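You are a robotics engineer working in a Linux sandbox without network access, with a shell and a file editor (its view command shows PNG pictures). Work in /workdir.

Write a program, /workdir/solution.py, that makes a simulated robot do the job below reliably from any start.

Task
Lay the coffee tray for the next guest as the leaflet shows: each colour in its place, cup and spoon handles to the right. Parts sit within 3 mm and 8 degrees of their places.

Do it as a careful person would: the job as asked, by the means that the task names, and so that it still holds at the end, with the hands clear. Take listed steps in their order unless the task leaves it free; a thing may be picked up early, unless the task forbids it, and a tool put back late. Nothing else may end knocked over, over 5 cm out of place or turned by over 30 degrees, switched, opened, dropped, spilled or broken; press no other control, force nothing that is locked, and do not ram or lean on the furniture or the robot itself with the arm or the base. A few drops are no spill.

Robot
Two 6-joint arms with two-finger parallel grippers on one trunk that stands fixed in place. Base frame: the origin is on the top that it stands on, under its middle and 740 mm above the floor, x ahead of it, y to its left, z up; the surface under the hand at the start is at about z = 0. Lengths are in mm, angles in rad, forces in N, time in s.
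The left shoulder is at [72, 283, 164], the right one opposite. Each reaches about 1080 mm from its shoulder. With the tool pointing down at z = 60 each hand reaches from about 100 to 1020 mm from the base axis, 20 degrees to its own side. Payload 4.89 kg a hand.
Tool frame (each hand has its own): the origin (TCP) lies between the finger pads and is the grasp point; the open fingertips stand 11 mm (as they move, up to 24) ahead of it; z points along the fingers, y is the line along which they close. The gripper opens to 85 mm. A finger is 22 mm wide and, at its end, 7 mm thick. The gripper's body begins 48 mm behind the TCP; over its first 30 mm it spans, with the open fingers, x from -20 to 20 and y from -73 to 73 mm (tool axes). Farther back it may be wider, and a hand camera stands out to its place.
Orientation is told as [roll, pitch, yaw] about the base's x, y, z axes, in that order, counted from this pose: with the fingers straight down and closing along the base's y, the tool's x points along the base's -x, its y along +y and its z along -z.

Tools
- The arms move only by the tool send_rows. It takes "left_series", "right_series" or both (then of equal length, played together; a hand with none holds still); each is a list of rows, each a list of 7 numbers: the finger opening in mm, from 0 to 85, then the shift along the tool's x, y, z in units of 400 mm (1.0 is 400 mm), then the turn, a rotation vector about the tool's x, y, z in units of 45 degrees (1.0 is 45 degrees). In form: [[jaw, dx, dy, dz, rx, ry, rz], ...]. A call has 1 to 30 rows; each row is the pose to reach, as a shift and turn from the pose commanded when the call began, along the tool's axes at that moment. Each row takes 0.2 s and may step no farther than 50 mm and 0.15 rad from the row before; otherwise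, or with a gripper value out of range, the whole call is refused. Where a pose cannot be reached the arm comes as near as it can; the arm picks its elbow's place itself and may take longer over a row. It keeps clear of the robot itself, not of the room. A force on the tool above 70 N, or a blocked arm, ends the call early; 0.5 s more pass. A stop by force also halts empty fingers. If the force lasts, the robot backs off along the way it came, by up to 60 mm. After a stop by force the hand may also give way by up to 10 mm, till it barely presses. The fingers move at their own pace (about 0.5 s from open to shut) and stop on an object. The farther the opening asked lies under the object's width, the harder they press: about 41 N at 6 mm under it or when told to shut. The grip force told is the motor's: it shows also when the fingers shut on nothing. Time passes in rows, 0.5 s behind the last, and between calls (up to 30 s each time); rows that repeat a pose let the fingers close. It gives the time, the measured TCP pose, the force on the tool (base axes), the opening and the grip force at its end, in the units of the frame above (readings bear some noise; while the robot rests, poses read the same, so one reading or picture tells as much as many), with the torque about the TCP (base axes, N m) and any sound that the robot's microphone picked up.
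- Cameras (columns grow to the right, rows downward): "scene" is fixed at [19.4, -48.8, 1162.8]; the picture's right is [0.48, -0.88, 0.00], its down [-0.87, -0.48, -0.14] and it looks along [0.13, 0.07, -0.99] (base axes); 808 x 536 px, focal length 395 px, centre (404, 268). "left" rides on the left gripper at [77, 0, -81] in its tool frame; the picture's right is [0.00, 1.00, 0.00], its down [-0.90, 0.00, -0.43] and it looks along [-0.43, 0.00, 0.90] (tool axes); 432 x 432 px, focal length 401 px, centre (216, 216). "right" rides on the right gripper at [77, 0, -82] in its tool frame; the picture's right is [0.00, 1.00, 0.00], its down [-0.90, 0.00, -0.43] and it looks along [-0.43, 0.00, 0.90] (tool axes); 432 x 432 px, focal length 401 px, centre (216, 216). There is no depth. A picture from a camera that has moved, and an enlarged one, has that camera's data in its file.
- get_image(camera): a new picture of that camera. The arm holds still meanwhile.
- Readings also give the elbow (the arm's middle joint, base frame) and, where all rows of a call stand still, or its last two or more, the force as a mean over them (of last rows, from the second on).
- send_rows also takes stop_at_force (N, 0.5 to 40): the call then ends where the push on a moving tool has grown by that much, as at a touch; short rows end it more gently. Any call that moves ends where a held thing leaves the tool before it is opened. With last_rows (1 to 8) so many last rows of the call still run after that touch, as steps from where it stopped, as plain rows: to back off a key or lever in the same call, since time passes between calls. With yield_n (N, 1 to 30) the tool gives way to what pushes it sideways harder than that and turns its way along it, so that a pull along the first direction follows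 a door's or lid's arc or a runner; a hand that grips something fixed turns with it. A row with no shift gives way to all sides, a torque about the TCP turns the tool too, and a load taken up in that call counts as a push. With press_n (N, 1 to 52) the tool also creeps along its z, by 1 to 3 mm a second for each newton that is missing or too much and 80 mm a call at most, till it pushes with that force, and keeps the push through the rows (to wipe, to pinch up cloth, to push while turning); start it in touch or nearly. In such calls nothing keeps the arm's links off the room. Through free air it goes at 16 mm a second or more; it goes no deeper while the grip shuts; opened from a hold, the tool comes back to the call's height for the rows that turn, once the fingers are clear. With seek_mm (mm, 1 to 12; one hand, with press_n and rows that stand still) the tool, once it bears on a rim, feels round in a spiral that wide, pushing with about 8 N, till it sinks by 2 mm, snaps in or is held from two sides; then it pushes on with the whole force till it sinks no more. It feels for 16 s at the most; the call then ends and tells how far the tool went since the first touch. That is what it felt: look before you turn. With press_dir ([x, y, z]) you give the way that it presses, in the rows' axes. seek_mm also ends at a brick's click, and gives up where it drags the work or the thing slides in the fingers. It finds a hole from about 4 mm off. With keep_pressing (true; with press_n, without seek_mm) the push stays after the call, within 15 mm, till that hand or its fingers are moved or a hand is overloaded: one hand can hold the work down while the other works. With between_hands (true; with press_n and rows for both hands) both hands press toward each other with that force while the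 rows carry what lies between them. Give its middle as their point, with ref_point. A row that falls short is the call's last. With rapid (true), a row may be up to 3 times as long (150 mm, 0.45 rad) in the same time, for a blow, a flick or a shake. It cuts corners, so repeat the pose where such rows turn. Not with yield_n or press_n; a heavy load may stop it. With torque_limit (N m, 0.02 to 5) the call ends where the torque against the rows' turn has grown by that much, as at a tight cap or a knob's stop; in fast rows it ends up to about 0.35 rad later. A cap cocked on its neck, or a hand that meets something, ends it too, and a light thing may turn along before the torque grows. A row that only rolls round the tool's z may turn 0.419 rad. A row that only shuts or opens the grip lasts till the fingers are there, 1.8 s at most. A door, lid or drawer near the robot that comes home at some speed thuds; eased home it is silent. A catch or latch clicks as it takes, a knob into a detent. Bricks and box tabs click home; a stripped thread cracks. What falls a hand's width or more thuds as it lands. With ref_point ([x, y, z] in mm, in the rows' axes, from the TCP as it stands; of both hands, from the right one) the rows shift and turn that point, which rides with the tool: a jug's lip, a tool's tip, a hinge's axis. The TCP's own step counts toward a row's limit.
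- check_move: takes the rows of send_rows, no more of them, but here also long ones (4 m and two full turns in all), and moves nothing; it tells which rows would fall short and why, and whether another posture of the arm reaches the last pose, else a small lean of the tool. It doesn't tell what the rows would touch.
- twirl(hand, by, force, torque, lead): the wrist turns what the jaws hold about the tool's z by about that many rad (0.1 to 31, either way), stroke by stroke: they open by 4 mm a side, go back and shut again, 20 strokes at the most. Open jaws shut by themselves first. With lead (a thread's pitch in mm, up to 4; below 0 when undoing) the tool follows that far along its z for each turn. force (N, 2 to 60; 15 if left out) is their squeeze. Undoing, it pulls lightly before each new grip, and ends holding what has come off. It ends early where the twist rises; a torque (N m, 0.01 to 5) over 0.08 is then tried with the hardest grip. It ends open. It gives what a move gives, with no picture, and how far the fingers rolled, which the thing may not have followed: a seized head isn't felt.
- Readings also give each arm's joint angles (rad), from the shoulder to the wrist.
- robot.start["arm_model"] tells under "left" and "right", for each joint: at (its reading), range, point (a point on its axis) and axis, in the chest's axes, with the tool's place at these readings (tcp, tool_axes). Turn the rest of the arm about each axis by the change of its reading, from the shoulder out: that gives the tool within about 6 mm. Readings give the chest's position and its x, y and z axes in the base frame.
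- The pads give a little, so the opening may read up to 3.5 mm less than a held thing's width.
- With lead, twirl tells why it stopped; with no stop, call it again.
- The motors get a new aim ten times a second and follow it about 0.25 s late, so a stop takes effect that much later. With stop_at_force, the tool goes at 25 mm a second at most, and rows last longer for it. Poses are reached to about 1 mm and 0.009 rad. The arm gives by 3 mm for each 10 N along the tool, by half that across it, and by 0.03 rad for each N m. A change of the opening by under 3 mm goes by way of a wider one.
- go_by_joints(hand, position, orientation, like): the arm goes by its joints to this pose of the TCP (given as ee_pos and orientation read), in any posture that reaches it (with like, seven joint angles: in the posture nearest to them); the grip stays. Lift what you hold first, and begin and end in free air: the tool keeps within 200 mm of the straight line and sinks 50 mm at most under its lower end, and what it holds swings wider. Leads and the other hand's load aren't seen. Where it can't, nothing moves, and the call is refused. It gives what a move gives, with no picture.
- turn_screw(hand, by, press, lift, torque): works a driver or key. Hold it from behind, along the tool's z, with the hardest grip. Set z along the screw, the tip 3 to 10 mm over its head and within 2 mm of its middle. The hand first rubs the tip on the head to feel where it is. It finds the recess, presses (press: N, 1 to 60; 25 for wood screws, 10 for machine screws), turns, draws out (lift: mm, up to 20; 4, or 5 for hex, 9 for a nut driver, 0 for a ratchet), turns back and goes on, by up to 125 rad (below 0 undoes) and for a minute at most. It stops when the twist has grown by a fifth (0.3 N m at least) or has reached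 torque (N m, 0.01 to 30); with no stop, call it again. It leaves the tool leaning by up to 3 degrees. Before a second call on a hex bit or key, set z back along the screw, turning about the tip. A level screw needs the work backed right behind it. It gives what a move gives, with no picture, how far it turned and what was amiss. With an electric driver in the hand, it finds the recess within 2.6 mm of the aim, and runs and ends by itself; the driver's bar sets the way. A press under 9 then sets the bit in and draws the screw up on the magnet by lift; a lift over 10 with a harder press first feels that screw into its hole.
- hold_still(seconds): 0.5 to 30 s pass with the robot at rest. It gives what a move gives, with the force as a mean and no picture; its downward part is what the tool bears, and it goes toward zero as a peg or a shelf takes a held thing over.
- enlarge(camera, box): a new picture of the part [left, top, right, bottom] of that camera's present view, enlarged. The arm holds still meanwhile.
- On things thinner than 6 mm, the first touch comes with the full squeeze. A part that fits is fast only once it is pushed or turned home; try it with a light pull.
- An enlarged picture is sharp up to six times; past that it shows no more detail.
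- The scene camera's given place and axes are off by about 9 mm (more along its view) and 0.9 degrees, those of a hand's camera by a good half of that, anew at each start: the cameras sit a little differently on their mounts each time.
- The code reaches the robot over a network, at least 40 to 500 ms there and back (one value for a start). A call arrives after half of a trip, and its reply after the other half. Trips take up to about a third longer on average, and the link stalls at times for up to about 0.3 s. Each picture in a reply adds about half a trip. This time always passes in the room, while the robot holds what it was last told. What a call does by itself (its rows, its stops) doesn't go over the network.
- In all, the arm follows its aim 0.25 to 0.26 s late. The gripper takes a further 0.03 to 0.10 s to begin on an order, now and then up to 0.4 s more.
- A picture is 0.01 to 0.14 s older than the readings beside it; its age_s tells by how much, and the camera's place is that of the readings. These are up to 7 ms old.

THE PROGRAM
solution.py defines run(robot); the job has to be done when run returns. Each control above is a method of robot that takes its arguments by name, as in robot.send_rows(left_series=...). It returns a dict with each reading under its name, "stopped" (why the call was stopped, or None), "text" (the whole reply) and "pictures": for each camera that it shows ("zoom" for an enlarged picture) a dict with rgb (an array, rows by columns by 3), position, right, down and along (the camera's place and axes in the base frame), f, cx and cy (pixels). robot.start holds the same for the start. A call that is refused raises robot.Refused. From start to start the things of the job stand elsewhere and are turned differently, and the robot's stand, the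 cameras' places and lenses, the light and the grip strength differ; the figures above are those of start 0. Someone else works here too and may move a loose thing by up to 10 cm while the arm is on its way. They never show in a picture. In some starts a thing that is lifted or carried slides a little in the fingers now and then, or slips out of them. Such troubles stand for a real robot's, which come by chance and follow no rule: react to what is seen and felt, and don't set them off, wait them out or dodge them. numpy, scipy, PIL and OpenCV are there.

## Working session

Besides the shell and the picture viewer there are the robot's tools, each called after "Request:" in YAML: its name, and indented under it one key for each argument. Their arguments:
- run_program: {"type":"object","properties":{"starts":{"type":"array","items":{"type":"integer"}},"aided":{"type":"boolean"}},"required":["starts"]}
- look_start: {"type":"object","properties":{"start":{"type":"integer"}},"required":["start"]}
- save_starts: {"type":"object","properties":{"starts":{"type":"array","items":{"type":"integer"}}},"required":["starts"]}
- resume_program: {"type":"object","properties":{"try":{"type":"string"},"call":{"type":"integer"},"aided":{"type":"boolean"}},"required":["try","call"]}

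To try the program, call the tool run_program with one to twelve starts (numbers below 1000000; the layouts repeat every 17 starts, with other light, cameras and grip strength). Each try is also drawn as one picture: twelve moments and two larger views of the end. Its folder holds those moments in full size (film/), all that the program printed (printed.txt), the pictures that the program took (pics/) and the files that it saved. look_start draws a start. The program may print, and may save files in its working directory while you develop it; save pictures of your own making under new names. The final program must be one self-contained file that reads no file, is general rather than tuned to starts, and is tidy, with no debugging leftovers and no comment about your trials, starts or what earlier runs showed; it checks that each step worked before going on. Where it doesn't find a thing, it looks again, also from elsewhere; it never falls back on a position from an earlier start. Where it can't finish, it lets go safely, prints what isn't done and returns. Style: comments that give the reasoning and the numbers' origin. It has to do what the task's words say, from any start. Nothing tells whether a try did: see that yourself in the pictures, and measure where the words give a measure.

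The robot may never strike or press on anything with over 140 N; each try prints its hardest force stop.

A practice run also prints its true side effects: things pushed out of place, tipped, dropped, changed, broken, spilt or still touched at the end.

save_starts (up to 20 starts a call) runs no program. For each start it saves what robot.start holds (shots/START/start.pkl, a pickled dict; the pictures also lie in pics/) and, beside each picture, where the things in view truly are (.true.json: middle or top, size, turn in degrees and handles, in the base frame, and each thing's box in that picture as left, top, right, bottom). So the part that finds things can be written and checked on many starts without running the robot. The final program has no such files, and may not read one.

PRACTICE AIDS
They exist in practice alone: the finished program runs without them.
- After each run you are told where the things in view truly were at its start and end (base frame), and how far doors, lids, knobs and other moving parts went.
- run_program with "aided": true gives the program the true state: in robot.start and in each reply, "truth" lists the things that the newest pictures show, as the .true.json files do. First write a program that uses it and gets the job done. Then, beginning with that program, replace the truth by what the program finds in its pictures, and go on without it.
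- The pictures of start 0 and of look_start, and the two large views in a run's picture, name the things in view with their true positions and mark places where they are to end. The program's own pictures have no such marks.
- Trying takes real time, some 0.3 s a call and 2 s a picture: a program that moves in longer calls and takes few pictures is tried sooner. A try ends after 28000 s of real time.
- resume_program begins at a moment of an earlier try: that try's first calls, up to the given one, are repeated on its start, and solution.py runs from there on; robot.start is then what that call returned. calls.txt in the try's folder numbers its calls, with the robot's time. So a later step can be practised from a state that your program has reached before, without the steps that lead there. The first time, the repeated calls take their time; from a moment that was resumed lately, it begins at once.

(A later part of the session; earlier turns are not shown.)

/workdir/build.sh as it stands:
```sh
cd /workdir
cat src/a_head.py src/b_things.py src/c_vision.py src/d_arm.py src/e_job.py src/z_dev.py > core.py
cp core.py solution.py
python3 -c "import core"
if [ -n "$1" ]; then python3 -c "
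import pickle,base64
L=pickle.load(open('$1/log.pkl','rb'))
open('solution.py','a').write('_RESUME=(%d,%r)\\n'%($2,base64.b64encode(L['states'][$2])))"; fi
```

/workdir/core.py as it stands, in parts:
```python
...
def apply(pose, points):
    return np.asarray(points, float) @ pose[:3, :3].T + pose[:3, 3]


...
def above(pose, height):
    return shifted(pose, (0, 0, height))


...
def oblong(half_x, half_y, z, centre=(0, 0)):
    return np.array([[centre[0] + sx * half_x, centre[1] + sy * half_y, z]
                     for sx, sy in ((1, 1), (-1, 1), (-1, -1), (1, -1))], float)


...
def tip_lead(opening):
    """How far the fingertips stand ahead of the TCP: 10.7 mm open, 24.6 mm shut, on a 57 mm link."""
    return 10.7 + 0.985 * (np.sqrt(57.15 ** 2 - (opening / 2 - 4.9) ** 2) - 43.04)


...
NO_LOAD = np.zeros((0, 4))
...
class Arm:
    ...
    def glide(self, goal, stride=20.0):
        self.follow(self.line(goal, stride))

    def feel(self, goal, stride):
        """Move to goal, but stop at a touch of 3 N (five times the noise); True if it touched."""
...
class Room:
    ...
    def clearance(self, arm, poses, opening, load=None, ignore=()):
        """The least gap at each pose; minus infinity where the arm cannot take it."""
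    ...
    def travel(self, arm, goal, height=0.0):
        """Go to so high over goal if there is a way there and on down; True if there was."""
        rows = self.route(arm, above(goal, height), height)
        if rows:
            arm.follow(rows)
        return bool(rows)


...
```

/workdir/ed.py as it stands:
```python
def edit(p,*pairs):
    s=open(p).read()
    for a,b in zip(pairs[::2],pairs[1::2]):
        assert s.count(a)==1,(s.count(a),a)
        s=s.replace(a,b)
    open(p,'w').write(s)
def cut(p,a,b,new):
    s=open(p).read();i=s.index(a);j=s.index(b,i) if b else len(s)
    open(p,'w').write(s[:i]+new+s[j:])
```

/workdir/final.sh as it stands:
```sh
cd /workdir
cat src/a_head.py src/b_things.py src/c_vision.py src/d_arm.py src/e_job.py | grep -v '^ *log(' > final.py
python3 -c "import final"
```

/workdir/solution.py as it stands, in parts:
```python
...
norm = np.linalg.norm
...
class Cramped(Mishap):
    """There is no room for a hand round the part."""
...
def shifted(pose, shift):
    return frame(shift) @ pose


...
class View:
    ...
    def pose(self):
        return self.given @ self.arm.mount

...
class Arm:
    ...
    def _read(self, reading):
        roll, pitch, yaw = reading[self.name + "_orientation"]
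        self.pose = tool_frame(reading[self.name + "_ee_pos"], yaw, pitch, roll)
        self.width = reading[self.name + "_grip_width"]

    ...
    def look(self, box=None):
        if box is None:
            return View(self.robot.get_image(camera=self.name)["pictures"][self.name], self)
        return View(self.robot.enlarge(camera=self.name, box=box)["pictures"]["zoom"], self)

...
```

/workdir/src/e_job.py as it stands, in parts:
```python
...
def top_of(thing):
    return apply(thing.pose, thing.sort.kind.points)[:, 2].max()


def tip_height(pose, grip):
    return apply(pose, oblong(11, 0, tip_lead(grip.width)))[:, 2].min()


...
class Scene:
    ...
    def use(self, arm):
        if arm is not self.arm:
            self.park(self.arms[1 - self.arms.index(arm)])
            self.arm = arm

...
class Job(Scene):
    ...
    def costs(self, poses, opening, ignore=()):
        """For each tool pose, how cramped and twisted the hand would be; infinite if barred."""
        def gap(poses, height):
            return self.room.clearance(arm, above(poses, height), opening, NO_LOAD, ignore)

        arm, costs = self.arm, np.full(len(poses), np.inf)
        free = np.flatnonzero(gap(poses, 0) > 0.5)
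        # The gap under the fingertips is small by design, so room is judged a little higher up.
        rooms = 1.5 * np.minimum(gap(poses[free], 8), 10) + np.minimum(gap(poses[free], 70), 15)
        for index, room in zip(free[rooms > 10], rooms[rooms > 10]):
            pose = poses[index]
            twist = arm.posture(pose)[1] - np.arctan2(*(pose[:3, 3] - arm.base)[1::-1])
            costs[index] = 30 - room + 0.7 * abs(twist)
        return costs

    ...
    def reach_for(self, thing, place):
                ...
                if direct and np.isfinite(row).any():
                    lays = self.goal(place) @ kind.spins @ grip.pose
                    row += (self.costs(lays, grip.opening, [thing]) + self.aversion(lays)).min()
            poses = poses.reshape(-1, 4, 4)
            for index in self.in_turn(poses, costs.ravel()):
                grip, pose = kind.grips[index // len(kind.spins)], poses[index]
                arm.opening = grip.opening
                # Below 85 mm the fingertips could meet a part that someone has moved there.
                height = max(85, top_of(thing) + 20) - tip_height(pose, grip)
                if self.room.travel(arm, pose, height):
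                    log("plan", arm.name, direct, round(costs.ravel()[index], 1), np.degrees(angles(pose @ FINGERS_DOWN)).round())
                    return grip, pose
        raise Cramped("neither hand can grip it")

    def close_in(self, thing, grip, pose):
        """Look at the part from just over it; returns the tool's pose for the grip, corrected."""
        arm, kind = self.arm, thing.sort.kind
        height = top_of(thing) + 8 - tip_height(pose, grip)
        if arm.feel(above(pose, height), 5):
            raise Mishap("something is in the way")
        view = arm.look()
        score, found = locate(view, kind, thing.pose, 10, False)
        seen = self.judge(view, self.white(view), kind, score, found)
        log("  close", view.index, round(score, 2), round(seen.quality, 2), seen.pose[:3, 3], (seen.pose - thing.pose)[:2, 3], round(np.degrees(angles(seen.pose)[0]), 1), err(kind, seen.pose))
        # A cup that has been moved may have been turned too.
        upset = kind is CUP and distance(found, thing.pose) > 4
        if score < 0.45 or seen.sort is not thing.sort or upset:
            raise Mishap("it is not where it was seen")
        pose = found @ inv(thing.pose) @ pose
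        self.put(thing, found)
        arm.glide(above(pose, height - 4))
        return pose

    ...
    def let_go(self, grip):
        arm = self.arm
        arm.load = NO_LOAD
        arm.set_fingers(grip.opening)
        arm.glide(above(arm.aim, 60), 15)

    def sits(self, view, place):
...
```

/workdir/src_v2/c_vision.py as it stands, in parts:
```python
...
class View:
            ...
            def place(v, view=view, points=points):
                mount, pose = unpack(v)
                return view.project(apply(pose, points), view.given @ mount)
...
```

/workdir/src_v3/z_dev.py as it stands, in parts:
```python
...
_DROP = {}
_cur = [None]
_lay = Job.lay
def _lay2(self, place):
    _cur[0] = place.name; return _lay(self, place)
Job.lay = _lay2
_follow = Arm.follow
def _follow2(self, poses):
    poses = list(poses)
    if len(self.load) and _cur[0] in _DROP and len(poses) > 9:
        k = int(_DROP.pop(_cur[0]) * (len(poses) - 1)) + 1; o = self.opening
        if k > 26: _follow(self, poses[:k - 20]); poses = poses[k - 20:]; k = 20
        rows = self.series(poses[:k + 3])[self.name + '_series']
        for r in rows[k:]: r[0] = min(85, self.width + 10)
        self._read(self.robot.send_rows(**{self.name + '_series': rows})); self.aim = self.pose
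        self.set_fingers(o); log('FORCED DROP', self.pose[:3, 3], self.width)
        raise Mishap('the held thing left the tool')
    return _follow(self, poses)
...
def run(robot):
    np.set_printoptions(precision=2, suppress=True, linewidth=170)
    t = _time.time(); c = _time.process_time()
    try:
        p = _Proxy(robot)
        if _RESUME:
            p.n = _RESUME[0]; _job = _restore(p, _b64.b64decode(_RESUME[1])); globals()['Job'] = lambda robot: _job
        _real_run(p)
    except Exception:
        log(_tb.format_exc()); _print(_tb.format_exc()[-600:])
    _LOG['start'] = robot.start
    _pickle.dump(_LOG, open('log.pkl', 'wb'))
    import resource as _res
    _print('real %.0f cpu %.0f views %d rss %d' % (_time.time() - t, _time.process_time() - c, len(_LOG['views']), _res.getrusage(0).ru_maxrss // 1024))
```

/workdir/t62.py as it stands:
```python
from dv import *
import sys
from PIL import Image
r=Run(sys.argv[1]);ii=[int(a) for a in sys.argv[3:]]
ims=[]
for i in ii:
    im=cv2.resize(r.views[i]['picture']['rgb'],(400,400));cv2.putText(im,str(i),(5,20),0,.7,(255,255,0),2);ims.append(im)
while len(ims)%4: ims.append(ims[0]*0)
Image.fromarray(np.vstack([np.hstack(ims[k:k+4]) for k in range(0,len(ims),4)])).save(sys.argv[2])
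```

```bash
cd /workdir && grep -v "stray\|in hand\|checkpoint" runs/028_start133/dev.txt | cut -c1-150 | tail -n +151; python3 t62.py runs/028_start133 v/p133.png 1 2 5 13 98 99 102 104
```

```text
2278.3    examined 109 110 0.26 [284.64 -98.29  18.24] [-97.  76. 180.] 
2278.3    lead 104 0.35 [449.61  62.1   23.78] 104
2293.4    examined 111 112 0.11 [451.01  57.79  75.23] [-29.  54. 156.] 
2293.4 MISHAP it does not sit in its place
2293.4   laid milk pot 1 98 0.0 0.0 [0. 0.] -0.0 
2301.2   tray 0.97 [0.51 0.28] -0.17
2301.2   laid milk pot 1 113 0.0 0.0 [0. 0.] -0.0 
2304.5   tray 0.99 [0.43 0.34] -0.2
2304.5   laid milk pot 1 114 0.0 0.0 [0. 0.] -0.0 
2307.7    zoom 116 capsule 0.63 [186.75  16.83] []
2307.7    seen 115 capsule 0.63 [186.75  16.83]
2307.7    lead 115 0.28 [ 259.57 -124.32   24.69] 78
2329.8    examined 117 118 0.1 [ 260.82 -111.51   12.72] [-89.  78.   0.] 
2329.8    lead 115 0.27 [260.82 -86.84  24.69] 78
2345.6    examined 119 120 0.04 [ 256.86 -121.25    0.  ] [-1. -0.  0.] 
2345.6    lead 115 0.26 [ 225.49 -129.32   24.69] 78
2361.0    examined 121 122 0.04 [ 260.77 -111.22   17.55] [ 170.   64. -101.] 
2361.0    lead 115 0.25 [259.57 -37.77  24.69] 78
2376.7    examined 123 124 0.02 [285.31 -79.07  12.72] [95. 78.  0.] 
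2376.7 MISHAP it does not sit in its place
2376.7   laid milk pot 2 98 0.34 0.01 [-3.77 -8.95] -0.0 
2386.3   tray 0.95 [0.4  0.36] -0.21
2386.3   laid milk pot 2 125 0.0 0.0 [0. 0.] -0.0 
2389.4   tray 0.97 [0.32 0.58] -0.21
2389.4   laid milk pot 2 126 0.0 0.0 [0. 0.] -0.0 
2392.7    lead 127 0.31 [ 260.87 -123.96   24.69] 78
2415.0    examined 128 129 0.12 [ 259.12 -111.34   17.54] [ 10.  72. 101.] 
2415.0    lead 127 0.28 [ 310.2  -275.36   24.69] 78
2431.1    examined 130 131 0.12 [ 348.63 -266.43   21.64] [-92.  63.  82.] 
2431.1    lead 127 0.27 [260.87 -87.55  24.69] 78
2446.5    examined 132 133 0.17 [ 288.81 -109.41   17.11] [-77.  58.  15.] 
2446.5    lead 127 0.23 [ 265.9  -158.22   24.69] 78
2461.8    examined 134 135 0.19 [ 268.68 -125.3    20.73] [ 90.  72. -89.] 
2461.8 MISHAP it does not sit in its place
2461.8   laid lid 98 0.92 0.88 [0.43 0.82] -0.0 
2461.8   laid cup 1 98 0.0 0.0 [0. 0.] -0.0 
2473.6   tray 0.98 [-0.05  0.31] -0.23
2473.6   laid cup 1 136 0.91 0.84 [-0.08  0.43] 0.4 
2473.6   laid cup 2 136 0.87 0.71 [0.4 0.6] -0.2 
2473.6   laid spoon 1 136 0.0 0.0 [0. 0.] -0.0 
2477.7   tray 0.95 [0.42 0.43] -0.2
2477.7   laid spoon 1 137 0.83 0.77 [-0.15 -0.3 ] -0.1 
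2477.7   laid spoon 2 137 0.92 0.86 [-0.11  0.06] -0.1 
2477.7 == capsule 1
2485.4 plan left True 1.0 [-75.  -0.   0.]
2488.5   close 138 0.79 0.77 [186.78  17.26   0.  ] [0.03 0.43] -90.2 
2494.8   grip 27.5 [-0.81 -0.3  -0.52]
2504.0   held 139 0.7 [-0.27  0.07  2.09] [ 0.  0. -0.] 26.8 
2504.0   tray 0.96 [0.12 0.3 ] -0.21
2508.3   over [ 0.28  0.87 11.51] [ 0.11  0.33 11.5 ]
2511.2   down True [-0.02  0.87 -0.09]
2517.5   tray 0.98 [0.01 0.23] -0.23
2517.5   laid capsule 1 140 0.95 0.83 [0.68 1.33] -0.0 
2517.5 == capsule 4
2522.0    seen 141 milk pot 0.93 [ 92.59 -89.97]
2558.5    seen 145 milk pot 0.87 [ 177.21 -199.68]
2569.9    seen 147 capsule 0.7 [  40.68 -263.93]
2580.6 plan right True 5.1 [105.  22.   0.]
2583.6   close 148 0.82 0.78 [  41.11 -264.52    0.  ] [ 0.43 -0.59] -90.2 
2589.8   grip 27.3 [-0.25  0.07  0.4 ]
2598.1   held 149 0.71 [-0.02 -0.07  0.33] [ 0. -0.  0.] 27.3 
2598.1   tray 0.96 [0.31 0.1 ] -0.16
2602.3   over [-0.38  0.2  12.08] [-0.15  0.08 11.73]
2605.4   down True [-0.18 -0.4  -0.82]
2611.3   tray 0.97 [0.21 0.28] -0.16
2611.3   laid capsule 4 150 0.93 0.89 [-0.   -0.58] 0.0 
2611.3 == milk pot 1
2617.0 plan right True 0.5 [90. -0.  0.]
2620.0   close 151 0.62 0.42 [ 93.09 -90.1    0.  ] [ 0.51 -0.14] -90.2 
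2625.5   grip 37.3 [ 0.2  -0.01 -0.19]
2633.1   held 152 0.84 [0.38 0.45 0.12] [ 0.  0. -0.] 37.3 
2633.1   tray 0.75 [0.01 0.34] -0.14
2637.5   over [-0.33 -0.61 11.78] [-0.13 -0.24 11.61]
2640.5   down True [ 0.77  0.19 -0.82]
2646.8   tray 0.96 [-0.03  0.56] -0.13
2646.8   laid milk pot 1 153 0.99 0.98 [0.44 0.15] 0.0 
2646.8 == milk pot 2
2654.9 plan right True 3.1 [150.  -8.   0.]
2657.9   close 154 0.78 0.56 [ 177.87 -200.1     0.  ] [ 0.66 -0.42] -90.2 
2664.1   grip 37.3 [-0.57  0.12  0.7 ]
2671.2   held 155 0.74 [-0.44 -0.04 -0.19] [-0. -0. -0.] 36.9 
2671.2   tray 0.83 [-0.1   0.82] -0.01
2675.7   over [ 0.15  0.23 11.94] [ 0.06  0.09 11.67]
2678.7   down True [ 0.85 -0.37 -0.36]
2685.1   tray 0.95 [0.26 0.47] -0.15
2685.1   laid milk pot 2 156 0.99 0.9 [ 0.76 -0.05] 0.0 
2685.1 == review
2689.1   tray 0.96 [-0.19  0.57] -0.21
2689.1   laid tea packet 1 157 0.87 0.82 [0.69 0.25] 0.1 
2689.1   laid tea packet 2 157 0.83 0.7 [ 0.78 -0.1 ] -0.0 
2689.1   laid tea packet 3 157 0.0 0.0 [0. 0.] 0.0 
2692.6   tray 1.0 [-0.05  0.54] -0.14
2692.6   laid tea packet 3 158 0.86 0.82 [ 0.25 -0.36] 0.1 
2692.6   laid capsule 1 158 0.0 0.0 [0. 0.] 0.0 
2696.5   tray 1.0 [-0.06  0.17] -0.21
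2696.5   laid capsule 1 159 0.93 0.93 [0.64 1.06] 0.0 
2696.5   laid capsule 2 159 0.96 0.94 [ 1.23 -0.08] 0.0 
2696.5   laid capsule 3 159 0.96 0.87 [-0.27  0.99] 0.0 
2696.5   laid capsule 4 159 0.0 0.0 [0. 0.] 0.0 
2699.9   tray 0.97 [-0.04  0.1 ] -0.15
2699.9   laid capsule 4 160 0.9 0.9 [-0.31 -0.9 ] 0.0 
2699.9   laid milk pot 1 160 0.99 0.84 [ 0.66 -0.12] 0.0 
2699.9   laid milk pot 2 160 0.0 0.0 [0. 0.] 0.0 
2703.4   tray 0.95 [0.04 0.24] -0.17
2703.4   laid milk pot 2 161 0.99 0.91 [ 0.55 -0.29] 0.0 
2703.4   laid lid 161 0.72 0.67 [ 0.72 -0.45] 0.0 
2703.4   laid cup 1 161 0.0 0.0 [0. 0.] 0.0 
2707.5   tray 0.99 [0.2  0.26] -0.2
2707.5   laid cup 1 162 0.91 0.85 [0.02 0.37] 0.4 
2707.5   laid cup 2 162 0.88 0.82 [0.59 0.71] -0.1 
2707.5   laid spoon 1 162 0.0 0.0 [0. 0.] 0.0 
2711.6   tray 0.98 [0.27 0.55] -0.16
2711.6   laid spoon 1 163 0.9 0.53 [-0.18 -0.31] -0.0 
2711.6   laid spoon 2 163 0.81 0.68 [-0.2   0.16] -0.2 
2719.4 PRINT The tray is laid.
```

View /workdir/v/p133.png

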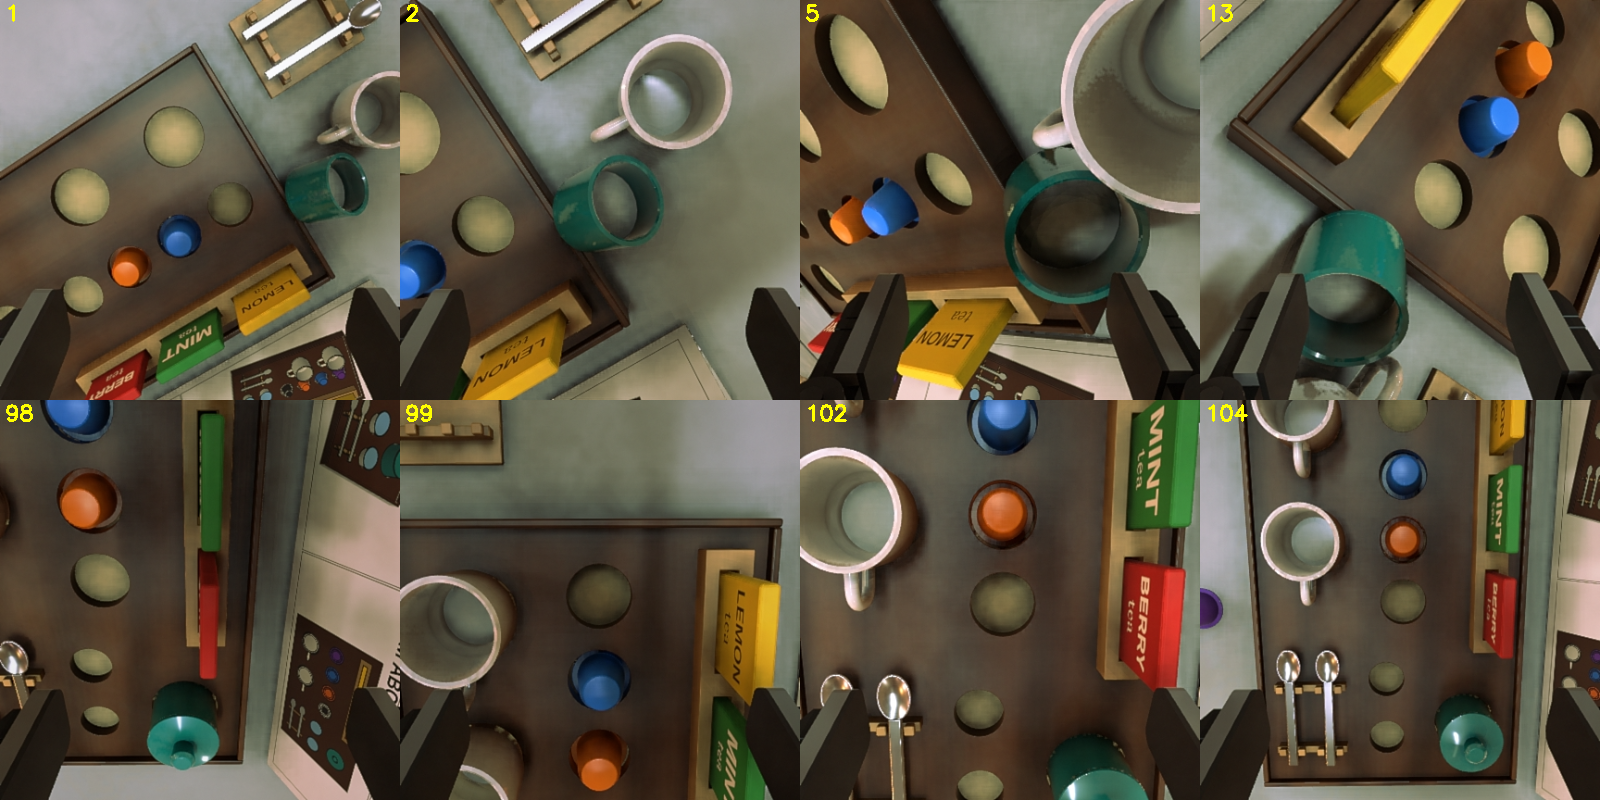

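```bash
cd /workdir && python3 - <<'EOF'
from ed import *
edit('src/e_job.py',
'''    return apply(pose, oblong(11, 0, tip_lead(grip.width)))[:, 2].min()
''','''    return apply(pose, oblong(11, grip.opening / 2, tip_lead(grip.width)))[:, 2].min()


def raised(poses, height):
    """Tool poses moved up, but square to the closing line, so that the fingers pass a leaning part."""
    closing, poses = poses[..., :3, 1], poses.copy()
    way = (0, 0, 1) - closing[..., 2:] * closing
    poses[..., :3, 3] += way * height / np.maximum(way[..., 2:], 0.4)
    return poses


def look_height(thing, grip, pose):
    """How far the tool has to rise from a grip for its fingertips to be 8 mm over the part."""
    return top_of(thing) + 8 - tip_height(pose, grip)
''',
'''            return self.room.clearance(arm, above(poses, height), opening, NO_LOAD, ignore)
''','''            return self.room.clearance(arm, raised(poses, height), opening, NO_LOAD, ignore)
''',
'''        free = np.flatnonzero(gap(poses, 0) > 0.5)
''','''        slopes = abs(poses[:, 2, 1])        # of the closing line
        free = np.flatnonzero((gap(poses, 0) > 0.5) & (slopes < 0.77))
''',
'''            costs[index] = 30 - room + 0.7 * abs(twist)
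''','''            costs[index] = 30 - room + 0.7 * abs(twist) + 20 * slopes[index]
''',
'''                height = max(85, top_of(thing) + 20) - tip_height(pose, grip)
                if self.room.travel(arm, pose, height):
''','''                height = max(85, top_of(thing) + 20) - tip_height(pose, grip)
                close = look_height(thing, grip, pose)
                if self.room.travel(arm, above(raised(pose, close), -close), height):
''',
'''        height = top_of(thing) + 8 - tip_height(pose, grip)
        if arm.feel(above(pose, height), 5):
''','''        height = look_height(thing, grip, pose)
        if arm.feel(raised(pose, height), 5):
''',
'''        arm.glide(above(pose, height - 4))
''','''        arm.glide(raised(pose, height - 4))
''',
'''        arm.glide(above(arm.aim, 60), 15)
''','''        arm.glide(raised(arm.aim, 60), 15)
''')
EOF
sh build.sh; grep -n "tip_height" src/e_job.py; head -3 runs/028_start133/calls.txt; grep -n "checkpoint" runs/028_start133/dev.txt | head -3; sed -n 290,312p runs/028_start133/calls.txt | tr '\n' ';'
```

```text
36:def tip_height(pose, grip):
50:    return top_of(thing) + 8 - tip_height(pose, grip)
567:                height = max(85, top_of(thing) + 20) - tip_height(pose, grip)
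596:        flat = thing.sort.kind is SPOON and tip_height(grip.pose, grip) > 0
717:                goals[:, 2, 3] += [max(0, 1 - tip_height(pose, hold.grip))
1 1.8 s send_rows
2 3.5 s send_rows
3 4.1 s check_move
2:   0.0    checkpoint 293
89:1971.7    checkpoint 594
101:2018.3    checkpoint 614
290 640.2 s send_rows;291 640.9 s check_move;292 642.8 s send_rows;293 643.2 s get_image;294 643.9 s check_move;295 649.4 s send_rows;296 649.9 s check_move;297 652.1 s send_rows;298 653.6 s check_move;299 659.2 s send_rows;300 661.6 s send_rows;301 662.0 s get_image;302 663.7 s send_rows;303 666.4 s send_rows;304 668.5 s send_rows;305 670.5 s send_rows;306 677.7 s check_move;307 680.5 s send_rows;308 682.0 s send_rows;309 684.1 s send_rows;310 684.7 s check_move;311 686.7 s send_rows;312 687.1 s get_image;
```

```bash
cd /workdir && python3 - <<'EOF'
from ed import *
edit('src/e_job.py',
'''                close = look_height(thing, grip, pose)
                if self.room.travel(arm, above(raised(pose, close), -close), height):
''','''                # The hand comes straight down to where it takes its close look.
                close = look_height(thing, grip, pose)
                if self.room.travel(arm, above(raised(pose, close), -close), height):
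''')
edit('src/z_dev.py','''    _cur[0] = place.name; return _lay(self, place)
''','''    _cur[0] = place.name; _lay(self, place)
    if place.name == _STOP: raise SystemError('stop')
_STOP = None; _CRAMP = set()
_reach = Job.reach_for
def _reach2(self, thing, place):
    if place and place.name in _CRAMP:
        _CRAMP.remove(place.name); self.use(min(self.arms, key=lambda arm: norm(thing.pose[:2, 3] - arm.base[:2]))); raise Cramped('forced')
    return _reach(self, thing, place)
Job.reach_for = _reach2
''')
EOF
sh build.sh runs/027_start133 293; echo "_STOP='sugar pot'" >> solution.py
```

```text
(no output)
```

Request:
resume_program:
  try: "027_start133"
  call: 293
  aided: false

```text
start 133: the program ran to its end; ended at 700 s after 23 calls; force stops 0; side effects: none; picture: runs/029_start133/film.png
truly, at the start (base frame, mm): tea packet middle [378.0, -290.0, 38.0], turned -90.0 degrees; tea packet middle [333.0, -290.0, 38.0], turned -90.0 degrees; coffee capsule middle [163.0, -47.0, 15.0], turned 77.0 degrees; coffee capsule middle [190.0, -119.0, 15.0], turned 30.0 degrees; coffee capsule middle [451.0, -200.0, 15.0], turned 106.0 degrees; coffee capsule middle [41.0, -265.0, 15.0], turned 77.0 degrees; milk pot middle [177.0, -200.0, 14.0], turned 133.0 degrees; sugar pot middle [434.0, 308.0, 22.0], turned -91.0 degrees; sugar pot lid middle [579.0, 321.0, 14.0], turned -95.0 degrees; espresso cup middle [361.0, 303.0, 28.0], turned -94.0 degrees; espresso cup middle [545.0, 461.0, 28.0], turned 144.0 degrees; espresso spoon middle [257.0, 313.0, 15.0], turned -90.0 degrees; espresso spoon middle [293.0, 313.0, 15.0], turned -90.0 degrees; leaflet middle [594.0, 42.0, 133.0], turned -91.0 degrees; lamp shade middle [438.0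, 625.0, 54.0], turned -90.0 degrees; coffee tray middle [356.0, 40.0, 19.0], turned -90.0 degrees
truly, at the end (base frame, mm): tea packet middle [439.0, 168.0, 52.0], turned -90.0 degrees; tea packet middle [439.0, 95.0, 52.0], turned -90.0 degrees; tea packet middle [438.0, 23.0, 52.0], turned -90.0 degrees; coffee capsule middle [187.0, 17.0, 15.0], turned 77.0 degrees; coffee capsule middle [369.0, 128.0, 24.0], turned 29.0 degrees; coffee capsule middle [368.0, 77.0, 24.0], turned 148.0 degrees; coffee capsule middle [41.0, -265.0, 15.0], turned 77.0 degrees; milk pot middle [177.0, -200.0, 14.0], turned 133.0 degrees; sugar pot middle [421.0, -84.0, 31.0], turned -136.0 degrees; sugar pot lid middle [579.0, 321.0, 14.0], turned -95.0 degrees; espresso cup middle [361.0, 303.0, 28.0], turned -94.0 degrees; espresso cup middle [545.0, 461.0, 28.0], turned 144.0 degrees; espresso spoon middle [257.0, 313.0, 15.0], turned -90.0 degrees; espresso spoon middle [293.0, 313.0, 15.0], turned -90.0 degrees; coffee tray middle [356.0, 40.0, 19.0], turned -90.0 degrees; leaflet middle [594.0, 42.0, 133.0], turned -91.0 degrees
Traceback (most recent call last):
  File "solution.py", line 2248, in run
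    _real_run(p)
    ~~~~~~~~~^^^
  File "solution.py", line 2135, in run
    job.lay_all()
    ~~~~~~~~~~~^^
  File "solution.py", line 2121, in lay_all
    self.lay(place)
    ~~~~~~~~^^^^^^^
  File "solution.py", line 2192, in _lay2
    if place.name == _STOP: raise SystemError('stop')
                            ^^^^^^^^^^^^^^^^^^^^^^^^^
SystemError: stop

real 116 cpu 12 views 3 rss 142
```

```bash
cd /workdir; grep -v "stray\|in hand\|checkpoint" runs/029_start133/dev.txt | cut -c1-150 | head -70; sh build.sh runs/027_start133 293; echo "_STOP='sugar pot'; _CRAMP={'sugar pot'}" >> solution.py
```

```text
   0.0 == sugar pot
 649.5 MISHAP the right hand fell short of its goal
 659.4 plan left True 0.1 [-15.  -0.   0.]
 661.7   close 0 0.76 0.63 [433.57 308.69   0.  ] [0.56 0.48] -90.1 
 668.5   grip 48.9 [-0.54 -0.36 -0.8 ]
 684.3   held 1 0.64 [-0.54  0.14  0.  ] [ 0. -0.  0.] 48.9 
 684.3   tray 0.92 [0.08 0.03] -0.0
 689.9   over [-0.15  0.27 11.6 ] [-0.06  0.11 11.54]
 693.0   down True [ 0.15  0.57 -0.1 ]
 699.3   tray 0.99 [0.2  0.04] -0.07
 699.3   laid sugar pot 2 0.92 0.86 [-0.31  0.76] -0.0 
 699.3 Traceback (most recent call last):
  File "solution.py", line 2248, in run
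    _real_run(p)
    ~~~~~~~~~^^^
  File "solution.py", line 2135, in run
    job.lay_all()
    ~~~~~~~~~~~^^
  File "solution.py", line 2121, in lay_all
    self.lay(place)
    ~~~~~~~~^^^^^^^
  File "solution.py", line 2192, in _lay2
    if place.name == _STOP: raise SystemError('stop')
                            ^^^^^^^^^^^^^^^^^^^^^^^^^
SystemError: stop
```

Request:
resume_program:
  try: "027_start133"
  call: 293
  aided: false

```text
start 133: the program ran to its end; ended at 699 s after 23 calls; force stops 0; side effects: none; picture: runs/030_start133/film.png
truly, at the start (base frame, mm): tea packet middle [378.0, -290.0, 38.0], turned -90.0 degrees; tea packet middle [333.0, -290.0, 38.0], turned -90.0 degrees; coffee capsule middle [163.0, -47.0, 15.0], turned 77.0 degrees; coffee capsule middle [190.0, -119.0, 15.0], turned 30.0 degrees; coffee capsule middle [451.0, -200.0, 15.0], turned 106.0 degrees; coffee capsule middle [41.0, -265.0, 15.0], turned 77.0 degrees; milk pot middle [177.0, -200.0, 14.0], turned 133.0 degrees; sugar pot middle [434.0, 308.0, 22.0], turned -91.0 degrees; sugar pot lid middle [579.0, 321.0, 14.0], turned -95.0 degrees; espresso cup middle [361.0, 303.0, 28.0], turned -94.0 degrees; espresso cup middle [545.0, 461.0, 28.0], turned 144.0 degrees; espresso spoon middle [257.0, 313.0, 15.0], turned -90.0 degrees; espresso spoon middle [293.0, 313.0, 15.0], turned -90.0 degrees; leaflet middle [594.0, 42.0, 133.0], turned -91.0 degrees; lamp shade middle [438.0, 625.0, 54.0], turned -90.0 degrees; coffee tray middle [356.0, 40.0, 19.0], turned -90.0 degrees
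truly, at the end (base frame, mm): tea packet middle [439.0, 168.0, 52.0], turned -90.0 degrees; tea packet middle [439.0, 95.0, 52.0], turned -90.0 degrees; tea packet middle [438.0, 23.0, 52.0], turned -90.0 degrees; coffee capsule middle [187.0, 17.0, 15.0], turned 77.0 degrees; coffee capsule middle [369.0, 128.0, 24.0], turned 29.0 degrees; coffee capsule middle [368.0, 77.0, 24.0], turned 148.0 degrees; coffee capsule middle [41.0, -265.0, 15.0], turned 77.0 degrees; milk pot middle [177.0, -200.0, 14.0], turned 133.0 degrees; sugar pot middle [421.0, -85.0, 31.0], turned -136.0 degrees; sugar pot lid middle [579.0, 321.0, 14.0], turned -95.0 degrees; espresso cup middle [361.0, 303.0, 28.0], turned -94.0 degrees; espresso cup middle [545.0, 461.0, 28.0], turned 144.0 degrees; espresso spoon middle [257.0, 313.0, 15.0], turned -90.0 degrees; espresso spoon middle [293.0, 313.0, 15.0], turned -90.0 degrees; coffee tray middle [356.0, 40.0, 19.0], turned -90.0 degrees; leaflet middle [594.0, 42.0, 133.0], turned -91.0 degrees
Traceback (most recent call last):
  File "solution.py", line 2248, in run
    _real_run(p)
    ~~~~~~~~~^^^
  File "solution.py", line 2135, in run
    job.lay_all()
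    ~~~~~~~~~~~^^
  File "solution.py", line 2121, in lay_all
    self.lay(place)
    ~~~~~~~~^^^^^^^
  File "solution.py", line 2192, in _lay2
    if place.name == _STOP: raise SystemError('stop')
                            ^^^^^^^^^^^^^^^^^^^^^^^^^
SystemError: stop

real 121 cpu 11 views 3 rss 142
```

```bash
cd /workdir && grep -v "stray\|in hand\|checkpoint" runs/030_start133/dev.txt | cut -c1-150 | sed '/Traceback/,$d' | head -70; python3 - <<'EOF'
from ed import *
edit('src/z_dev.py',"globals()['Job'] = lambda robot: _job\n","""globals()['Job'] = lambda robot: _job
            for a in _job.arms: a._read(robot.start); a.aim = a.pose; a.opening = a.width
            _job.arm = None
""")
EOF
sh build.sh runs/027_start133 293; echo "_STOP='sugar pot'; _RESUME=(309,_RESUME[1])" >> solution.py
```

```text
   0.0 == sugar pot
 649.4 MISHAP the right hand fell short of its goal
 659.5 plan left True 0.1 [-15.  -0.   0.]
 661.9   close 0 0.75 0.61 [433.57 308.73   0.  ] [0.57 0.52] -90.1 
 668.8   grip 48.7 [-0.08  0.2  -0.8 ]
 683.5   held 1 0.67 [-0.18  0.26  0.33] [ 0. -0.  0.] 48.7 
 683.5   tray 0.88 [-0.01  0.05] -0.05
 688.9   over [-0.01  0.44 11.77] [-0.    0.17 11.61]
 691.9   down True [-0.11  0.54 -0.43]
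 698.1   tray 0.99 [0.22 0.07] -0.06
 698.1   laid sugar pot 2 0.9 0.84 [-0.35  0.49] -0.0 
```

Request:
resume_program:
  try: "028_start133"
  call: 309
  aided: false

```text
start 133: the program ran to its end; ended at 687 s after 0 calls; force stops 0; side effects: none; picture: runs/031_start133/film.png
truly, at the start (base frame, mm): tea packet middle [378.0, -290.0, 38.0], turned -90.0 degrees; tea packet middle [333.0, -290.0, 38.0], turned -90.0 degrees; coffee capsule middle [163.0, -47.0, 15.0], turned 77.0 degrees; coffee capsule middle [190.0, -119.0, 15.0], turned 30.0 degrees; coffee capsule middle [451.0, -200.0, 15.0], turned 106.0 degrees; coffee capsule middle [41.0, -265.0, 15.0], turned 77.0 degrees; milk pot middle [177.0, -200.0, 14.0], turned 133.0 degrees; sugar pot middle [434.0, 308.0, 22.0], turned -91.0 degrees; sugar pot lid middle [579.0, 321.0, 14.0], turned -95.0 degrees; espresso cup middle [361.0, 303.0, 28.0], turned -94.0 degrees; espresso cup middle [545.0, 461.0, 28.0], turned 144.0 degrees; espresso spoon middle [257.0, 313.0, 15.0], turned -90.0 degrees; espresso spoon middle [293.0, 313.0, 15.0], turned -90.0 degrees; leaflet middle [594.0, 42.0, 133.0], turned -91.0 degrees; lamp shade middle [438.0, 625.0, 54.0], turned -90.0 degrees; coffee tray middle [356.0, 40.0, 19.0], turned -90.0 degrees
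truly, at the end (base frame, mm): tea packet middle [439.0, 168.0, 52.0], turned -90.0 degrees; tea packet middle [439.0, 95.0, 52.0], turned -90.0 degrees; tea packet middle [438.0, 23.0, 52.0], turned -90.0 degrees; coffee capsule middle [187.0, 17.0, 15.0], turned 77.0 degrees; coffee capsule middle [369.0, 128.0, 24.0], turned 29.0 degrees; coffee capsule middle [368.0, 77.0, 24.0], turned 148.0 degrees; coffee capsule middle [41.0, -265.0, 15.0], turned 77.0 degrees; sugar pot middle [422.0, -84.0, 31.0], turned -139.0 degrees; sugar pot lid middle [579.0, 321.0, 14.0], turned -95.0 degrees; espresso cup middle [361.0, 303.0, 28.0], turned -94.0 degrees; espresso cup middle [545.0, 461.0, 28.0], turned 144.0 degrees; espresso spoon middle [257.0, 313.0, 15.0], turned -90.0 degrees; espresso spoon middle [293.0, 313.0, 15.0], turned -90.0 degrees; coffee tray middle [356.0, 40.0, 19.0], turned -90.0 degrees; leaflet middle [594.0, 42.0, 133.0], turned -91.0 degrees
n _lay2
    _cur[0] = place.name; _lay(self, place)
                          ~~~~^^^^^^^^^^^^^
  File "solution.py", line 2077, in lay
    return self.attempt(place)
           ~~~~~~~~~~~~^^^^^^^
  File "solution.py", line 2045, in attempt
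    if self.in_place(place, thing.pose):
       ~~~~~~~~~~~~~^^^^^^^^^^^^^^^^^^^
  File "solution.py", line 1747, in in_place
    off = inv(self.goal(place)) @ pose
              ~~~~~~~~~^^^^^^^
  File "solution.py", line 1737, in goal
    goal = self.arm.tray @ place.seat
           ^^^^^^^^^^^^^
AttributeError: 'NoneType' object has no attribute 'tray'

real 0 cpu 0 views 0 rss 94
```

```bash
cd /workdir; grep -v "in hand\|checkpoint" runs/031_start133/dev.txt | cut -c1-150 | sed '/Traceback/,$d' | head -70
```

```text
   0.0 == sugar pot
```

```bash
cd /workdir && python3 - <<'EOF'
from ed import *
edit('src/z_dev.py',"            _job.arm = None\n","",
"k = int(_DROP.pop(_cur[0]) * (len(poses) - 1)) + 1; o = self.opening",
"v = _DROP.pop(_cur[0]); o = self.opening\n        k = int(np.argmin([norm(p[:2, 3] - v) for p in poses])) + 1 if isinstance(v, tuple) else int(v * (len(poses) - 1)) + 1\n        if isinstance(v, tuple): poses = poses[:k - 1] + [shifted(poses[k - 1], np.r_[v - poses[k - 1][:2, 3], 0])] * 4; k += 1")
EOF
sh build.sh runs/027_start133 293; echo "_STOP='sugar pot'; _DROP={'sugar pot':(391.,243.)}" >> solution.py
```

```text
(no output)
```

Request:
resume_program:
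  try: "027_start133"
  call: 293
  aided: false

```text
start 133: the program ran to its end; ended at 806 s after 58 calls; force stops 0; side effects: none; picture: runs/032_start133/film.png
truly, at the start (base frame, mm): tea packet middle [378.0, -290.0, 38.0], turned -90.0 degrees; tea packet middle [333.0, -290.0, 38.0], turned -90.0 degrees; coffee capsule middle [163.0, -47.0, 15.0], turned 77.0 degrees; coffee capsule middle [190.0, -119.0, 15.0], turned 30.0 degrees; coffee capsule middle [451.0, -200.0, 15.0], turned 106.0 degrees; coffee capsule middle [41.0, -265.0, 15.0], turned 77.0 degrees; milk pot middle [177.0, -200.0, 14.0], turned 133.0 degrees; sugar pot middle [434.0, 308.0, 22.0], turned -91.0 degrees; sugar pot lid middle [579.0, 321.0, 14.0], turned -95.0 degrees; espresso cup middle [361.0, 303.0, 28.0], turned -94.0 degrees; espresso cup middle [545.0, 461.0, 28.0], turned 144.0 degrees; espresso spoon middle [257.0, 313.0, 15.0], turned -90.0 degrees; espresso spoon middle [293.0, 313.0, 15.0], turned -90.0 degrees; leaflet middle [594.0, 42.0, 133.0], turned -91.0 degrees; lamp shade middle [438.0, 625.0, 54.0], turned -90.0 degrees; coffee tray middle [356.0, 40.0, 19.0], turned -90.0 degrees
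truly, at the end (base frame, mm): tea packet middle [439.0, 168.0, 52.0], turned -90.0 degrees; tea packet middle [439.0, 95.0, 52.0], turned -90.0 degrees; tea packet middle [438.0, 23.0, 52.0], turned -90.0 degrees; coffee capsule middle [187.0, 17.0, 15.0], turned 77.0 degrees; coffee capsule middle [369.0, 128.0, 24.0], turned 29.0 degrees; coffee capsule middle [368.0, 77.0, 24.0], turned 148.0 degrees; coffee capsule middle [41.0, -265.0, 15.0], turned 77.0 degrees; milk pot middle [177.0, -200.0, 14.0], turned 133.0 degrees; sugar pot middle [421.0, -85.0, 31.0], turned 76.0 degrees; sugar pot lid middle [579.0, 321.0, 14.0], turned -95.0 degrees; espresso cup middle [361.0, 303.0, 28.0], turned -94.0 degrees; espresso cup middle [545.0, 461.0, 28.0], turned 144.0 degrees; espresso spoon middle [257.0, 313.0, 15.0], turned -90.0 degrees; espresso spoon middle [293.0, 313.0, 15.0], turned -90.0 degrees; coffee tray middle [356.0, 40.0, 19.0], turned -90.0 degrees; leaflet middle [594.0, 42.0, 133.0], turned -91.0 degrees
Traceback (most recent call last):
  File "solution.py", line 2251, in run
    _real_run(p)
    ~~~~~~~~~^^^
  File "solution.py", line 2135, in run
    job.lay_all()
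    ~~~~~~~~~~~^^
  File "solution.py", line 2121, in lay_all
    self.lay(place)
    ~~~~~~~~^^^^^^^
  File "solution.py", line 2192, in _lay2
    if place.name == _STOP: raise SystemError('stop')
                            ^^^^^^^^^^^^^^^^^^^^^^^^^
SystemError: stop

real 292 cpu 53 views 12 rss 165
```

```bash
cd /workdir && grep -v "in hand\|checkpoint" runs/032_start133/dev.txt | cut -c1-150 | sed '/Traceback/,$d' | head -70; sh build.sh runs/027_start133 293; echo "_STOP='sugar pot'; _CRAMP={'sugar pot'}" >> solution.py
```

```text
   0.0 == sugar pot
 656.9 plan left True 0.1 [-15.  -0.   0.]
 659.3   close 0 0.75 0.63 [433.71 308.53   0.  ] [0.71 0.32] -90.1 
 666.0   grip 48.5 [-0.37  0.48 -0.2 ]
 680.8 FORCED DROP [390.9 241.9  92.8] 42.8
 680.8 MISHAP! the held thing left the tool
 686.9    zoom 2 sugar pot 0.28 [387.5  259.45] []
 686.9    lead 1 0.38 [345.81 253.33  34.  ] 90
 716.1      stray ['0.61 t146 z-5', '0.58 t147 z-4', '0.53 t143 z-4', '0.53 t143 z-5']
 716.1    examined 3 4 0.41 [388.68 262.79  45.36] [ 179.    5. -147.] 
 730.7    pot end 5 True
 730.7    lead 1 0.36 [387.69 258.37  30.8 ] 0
 739.5      stray ['0.71 t142 z-1', '0.68 t142 z-1', '0.59 t139 z-2', '0.59 t144 z1']
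 739.5    examined 6 7 0.48 [389.17 265.65  48.32] [ 172.    7. -143.] 
 753.2    pot end 8 True
 753.2 MISHAP the held thing left the tool
 765.6 plan left True 10.3 [132.  31.  23.]
 767.1   close 9 0.71 0.67 [389.6  239.19  13.91] [-0.3   0.31] -9.2 
 775.5   grip 49.5 [-0.1   0.35 -0.28]
 789.8   held 10 0.71 [ 0.38 -0.21  0.6 ] [ 0.  0. -0.] 49.5 
 789.8   tray 0.81 [-0.01 -0.2 ] -0.08
 795.4   over [-0.59 -0.38 11.32] [-0.23 -0.15 11.43]
 798.6   down True [ 0.01  0.02 -0.38]
 804.9   tray 0.99 [0.01 0.  ] -0.06
 804.9   laid sugar pot 11 0.91 0.8 [-0.54  0.51] -0.0 
```

Request:
resume_program:
  try: "027_start133"
  call: 293
  aided: false

```text
start 133: the program ran to its end; ended at 804 s after 50 calls; force stops 0; side effects: none; picture: runs/033_start133/film.png
truly, at the start (base frame, mm): tea packet middle [378.0, -290.0, 38.0], turned -90.0 degrees; tea packet middle [333.0, -290.0, 38.0], turned -90.0 degrees; coffee capsule middle [163.0, -47.0, 15.0], turned 77.0 degrees; coffee capsule middle [190.0, -119.0, 15.0], turned 30.0 degrees; coffee capsule middle [451.0, -200.0, 15.0], turned 106.0 degrees; coffee capsule middle [41.0, -265.0, 15.0], turned 77.0 degrees; milk pot middle [177.0, -200.0, 14.0], turned 133.0 degrees; sugar pot middle [434.0, 308.0, 22.0], turned -91.0 degrees; sugar pot lid middle [579.0, 321.0, 14.0], turned -95.0 degrees; espresso cup middle [361.0, 303.0, 28.0], turned -94.0 degrees; espresso cup middle [545.0, 461.0, 28.0], turned 144.0 degrees; espresso spoon middle [257.0, 313.0, 15.0], turned -90.0 degrees; espresso spoon middle [293.0, 313.0, 15.0], turned -90.0 degrees; leaflet middle [594.0, 42.0, 133.0], turned -91.0 degrees; lamp shade middle [438.0, 625.0, 54.0], turned -90.0 degrees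; coffee tray middle [356.0, 40.0, 19.0], turned -90.0 degrees
truly, at the end (base frame, mm): tea packet middle [439.0, 168.0, 52.0], turned -90.0 degrees; tea packet middle [439.0, 95.0, 52.0], turned -90.0 degrees; tea packet middle [438.0, 23.0, 52.0], turned -90.0 degrees; coffee capsule middle [187.0, 17.0, 15.0], turned 77.0 degrees; coffee capsule middle [369.0, 128.0, 24.0], turned 29.0 degrees; coffee capsule middle [368.0, 77.0, 24.0], turned 148.0 degrees; coffee capsule middle [41.0, -265.0, 15.0], turned 77.0 degrees; milk pot middle [177.0, -200.0, 14.0], turned 133.0 degrees; sugar pot middle [423.0, -85.0, 31.0], turned -137.0 degrees; sugar pot lid middle [579.0, 321.0, 14.0], turned -95.0 degrees; espresso cup middle [135.0, 102.0, 28.0], turned -121.0 degrees; espresso cup middle [545.0, 461.0, 28.0], turned 144.0 degrees; espresso spoon middle [257.0, 313.0, 15.0], turned -90.0 degrees; espresso spoon middle [293.0, 313.0, 15.0], turned -90.0 degrees; coffee tray middle [356.0, 40.0, 19.0], turned -90.0 degrees; leaflet middle [594.0, 42.0, 133.0], turned -91.0 degrees
Traceback (most recent call last):
  File "solution.py", line 2251, in run
    _real_run(p)
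    ~~~~~~~~~^^^
  File "solution.py", line 2135, in run
    job.lay_all()
    ~~~~~~~~~~~^^
  File "solution.py", line 2121, in lay_all
    self.lay(place)
    ~~~~~~~~^^^^^^^
  File "solution.py", line 2192, in _lay2
    if place.name == _STOP: raise SystemError('stop')
                            ^^^^^^^^^^^^^^^^^^^^^^^^^
SystemError: stop

real 415 cpu 161 views 9 rss 157
```

```bash
cd /workdir; grep -v "in hand\|checkpoint" runs/033_start133/dev.txt | cut -c1-150 | sed '/Traceback/,$d' | head -70
```

```text
   0.0 == sugar pot
 649.8 MAKE ROOM cup [361.68 313.92   0.  ]
 654.7   handle 0 0.92 91.38 0.1
 662.1 plan left False 6.0 [-54.  -0.   0.]
 664.0   close 1 0.68 0.65 [361.84 314.3    0.  ] [-0.38 -0.15] -94.2 
 670.7   grip 54.5 [ 0.05  0.11 -0.55]
 682.7   set down [139.9 112.3  48.7] 0
 689.1    seen 2 cup 0.77 [139.87 112.2 ]
 689.1    lead 2 0.77 [135.09 102.24  27.85] 0
 727.5      stray ['0.83 t0 z0', '0.79 t0 z0', '0.78 t0 z0', '0.75 t0 z-0']
 727.5    examined 3 4 0.77 [140.2  112.43   0.  ] [-121.   -0.    0.] 
 761.9    seen 5 sugar pot 0.82 [433.48 308.43]
 761.9 MISHAP forced
 768.4 plan left True 0.1 [-15.  -0.   0.]
 770.7   close 6 0.82 0.7 [433.63 308.65   0.  ] [0.15 0.22] -90.1 
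 777.4   grip 48.5 [ 0.52 -0.08 -0.1 ]
 788.9   held 7 0.56 [-0.25 -0.25  0.19] [-0. -0.  0.] 48.5 
 788.9   tray 0.85 [-0.08 -0.2 ] -0.07
 794.3   over [ 0.19 -1.09 11.01] [ 0.07 -0.38 11.33]
 797.2   down True [ 1.09 -0.89 -0.59]
 803.5   tray 0.99 [-0.05 -0.05] -0.06
 803.5   laid sugar pot 8 0.88 0.8 [ 0.88 -0.43] -0.0 
```

```bash
cd /workdir && sh build.sh && tail -n 3 solution.py && sh final.sh && awk 'length>105{print FNR": "$0}' final.py
```

```text
    _pickle.dump(_LOG, open('log.pkl', 'wb'))
    import resource as _res
    _print('real %.0f cpu %.0f views %d rss %d' % (_time.time() - t, _time.process_time() - c, len(_LOG['views']), _res.getrusage(0).ru_maxrss // 1024))
650:     return (view.pose[:3, 3] - centre) / (view.pose[2, 3] - centre[2]), apply(pose, kind.points)[:, 2].min()
2027:                     self.failures = [failure for failure in self.failures if failure[0] is not thing.sort]
```

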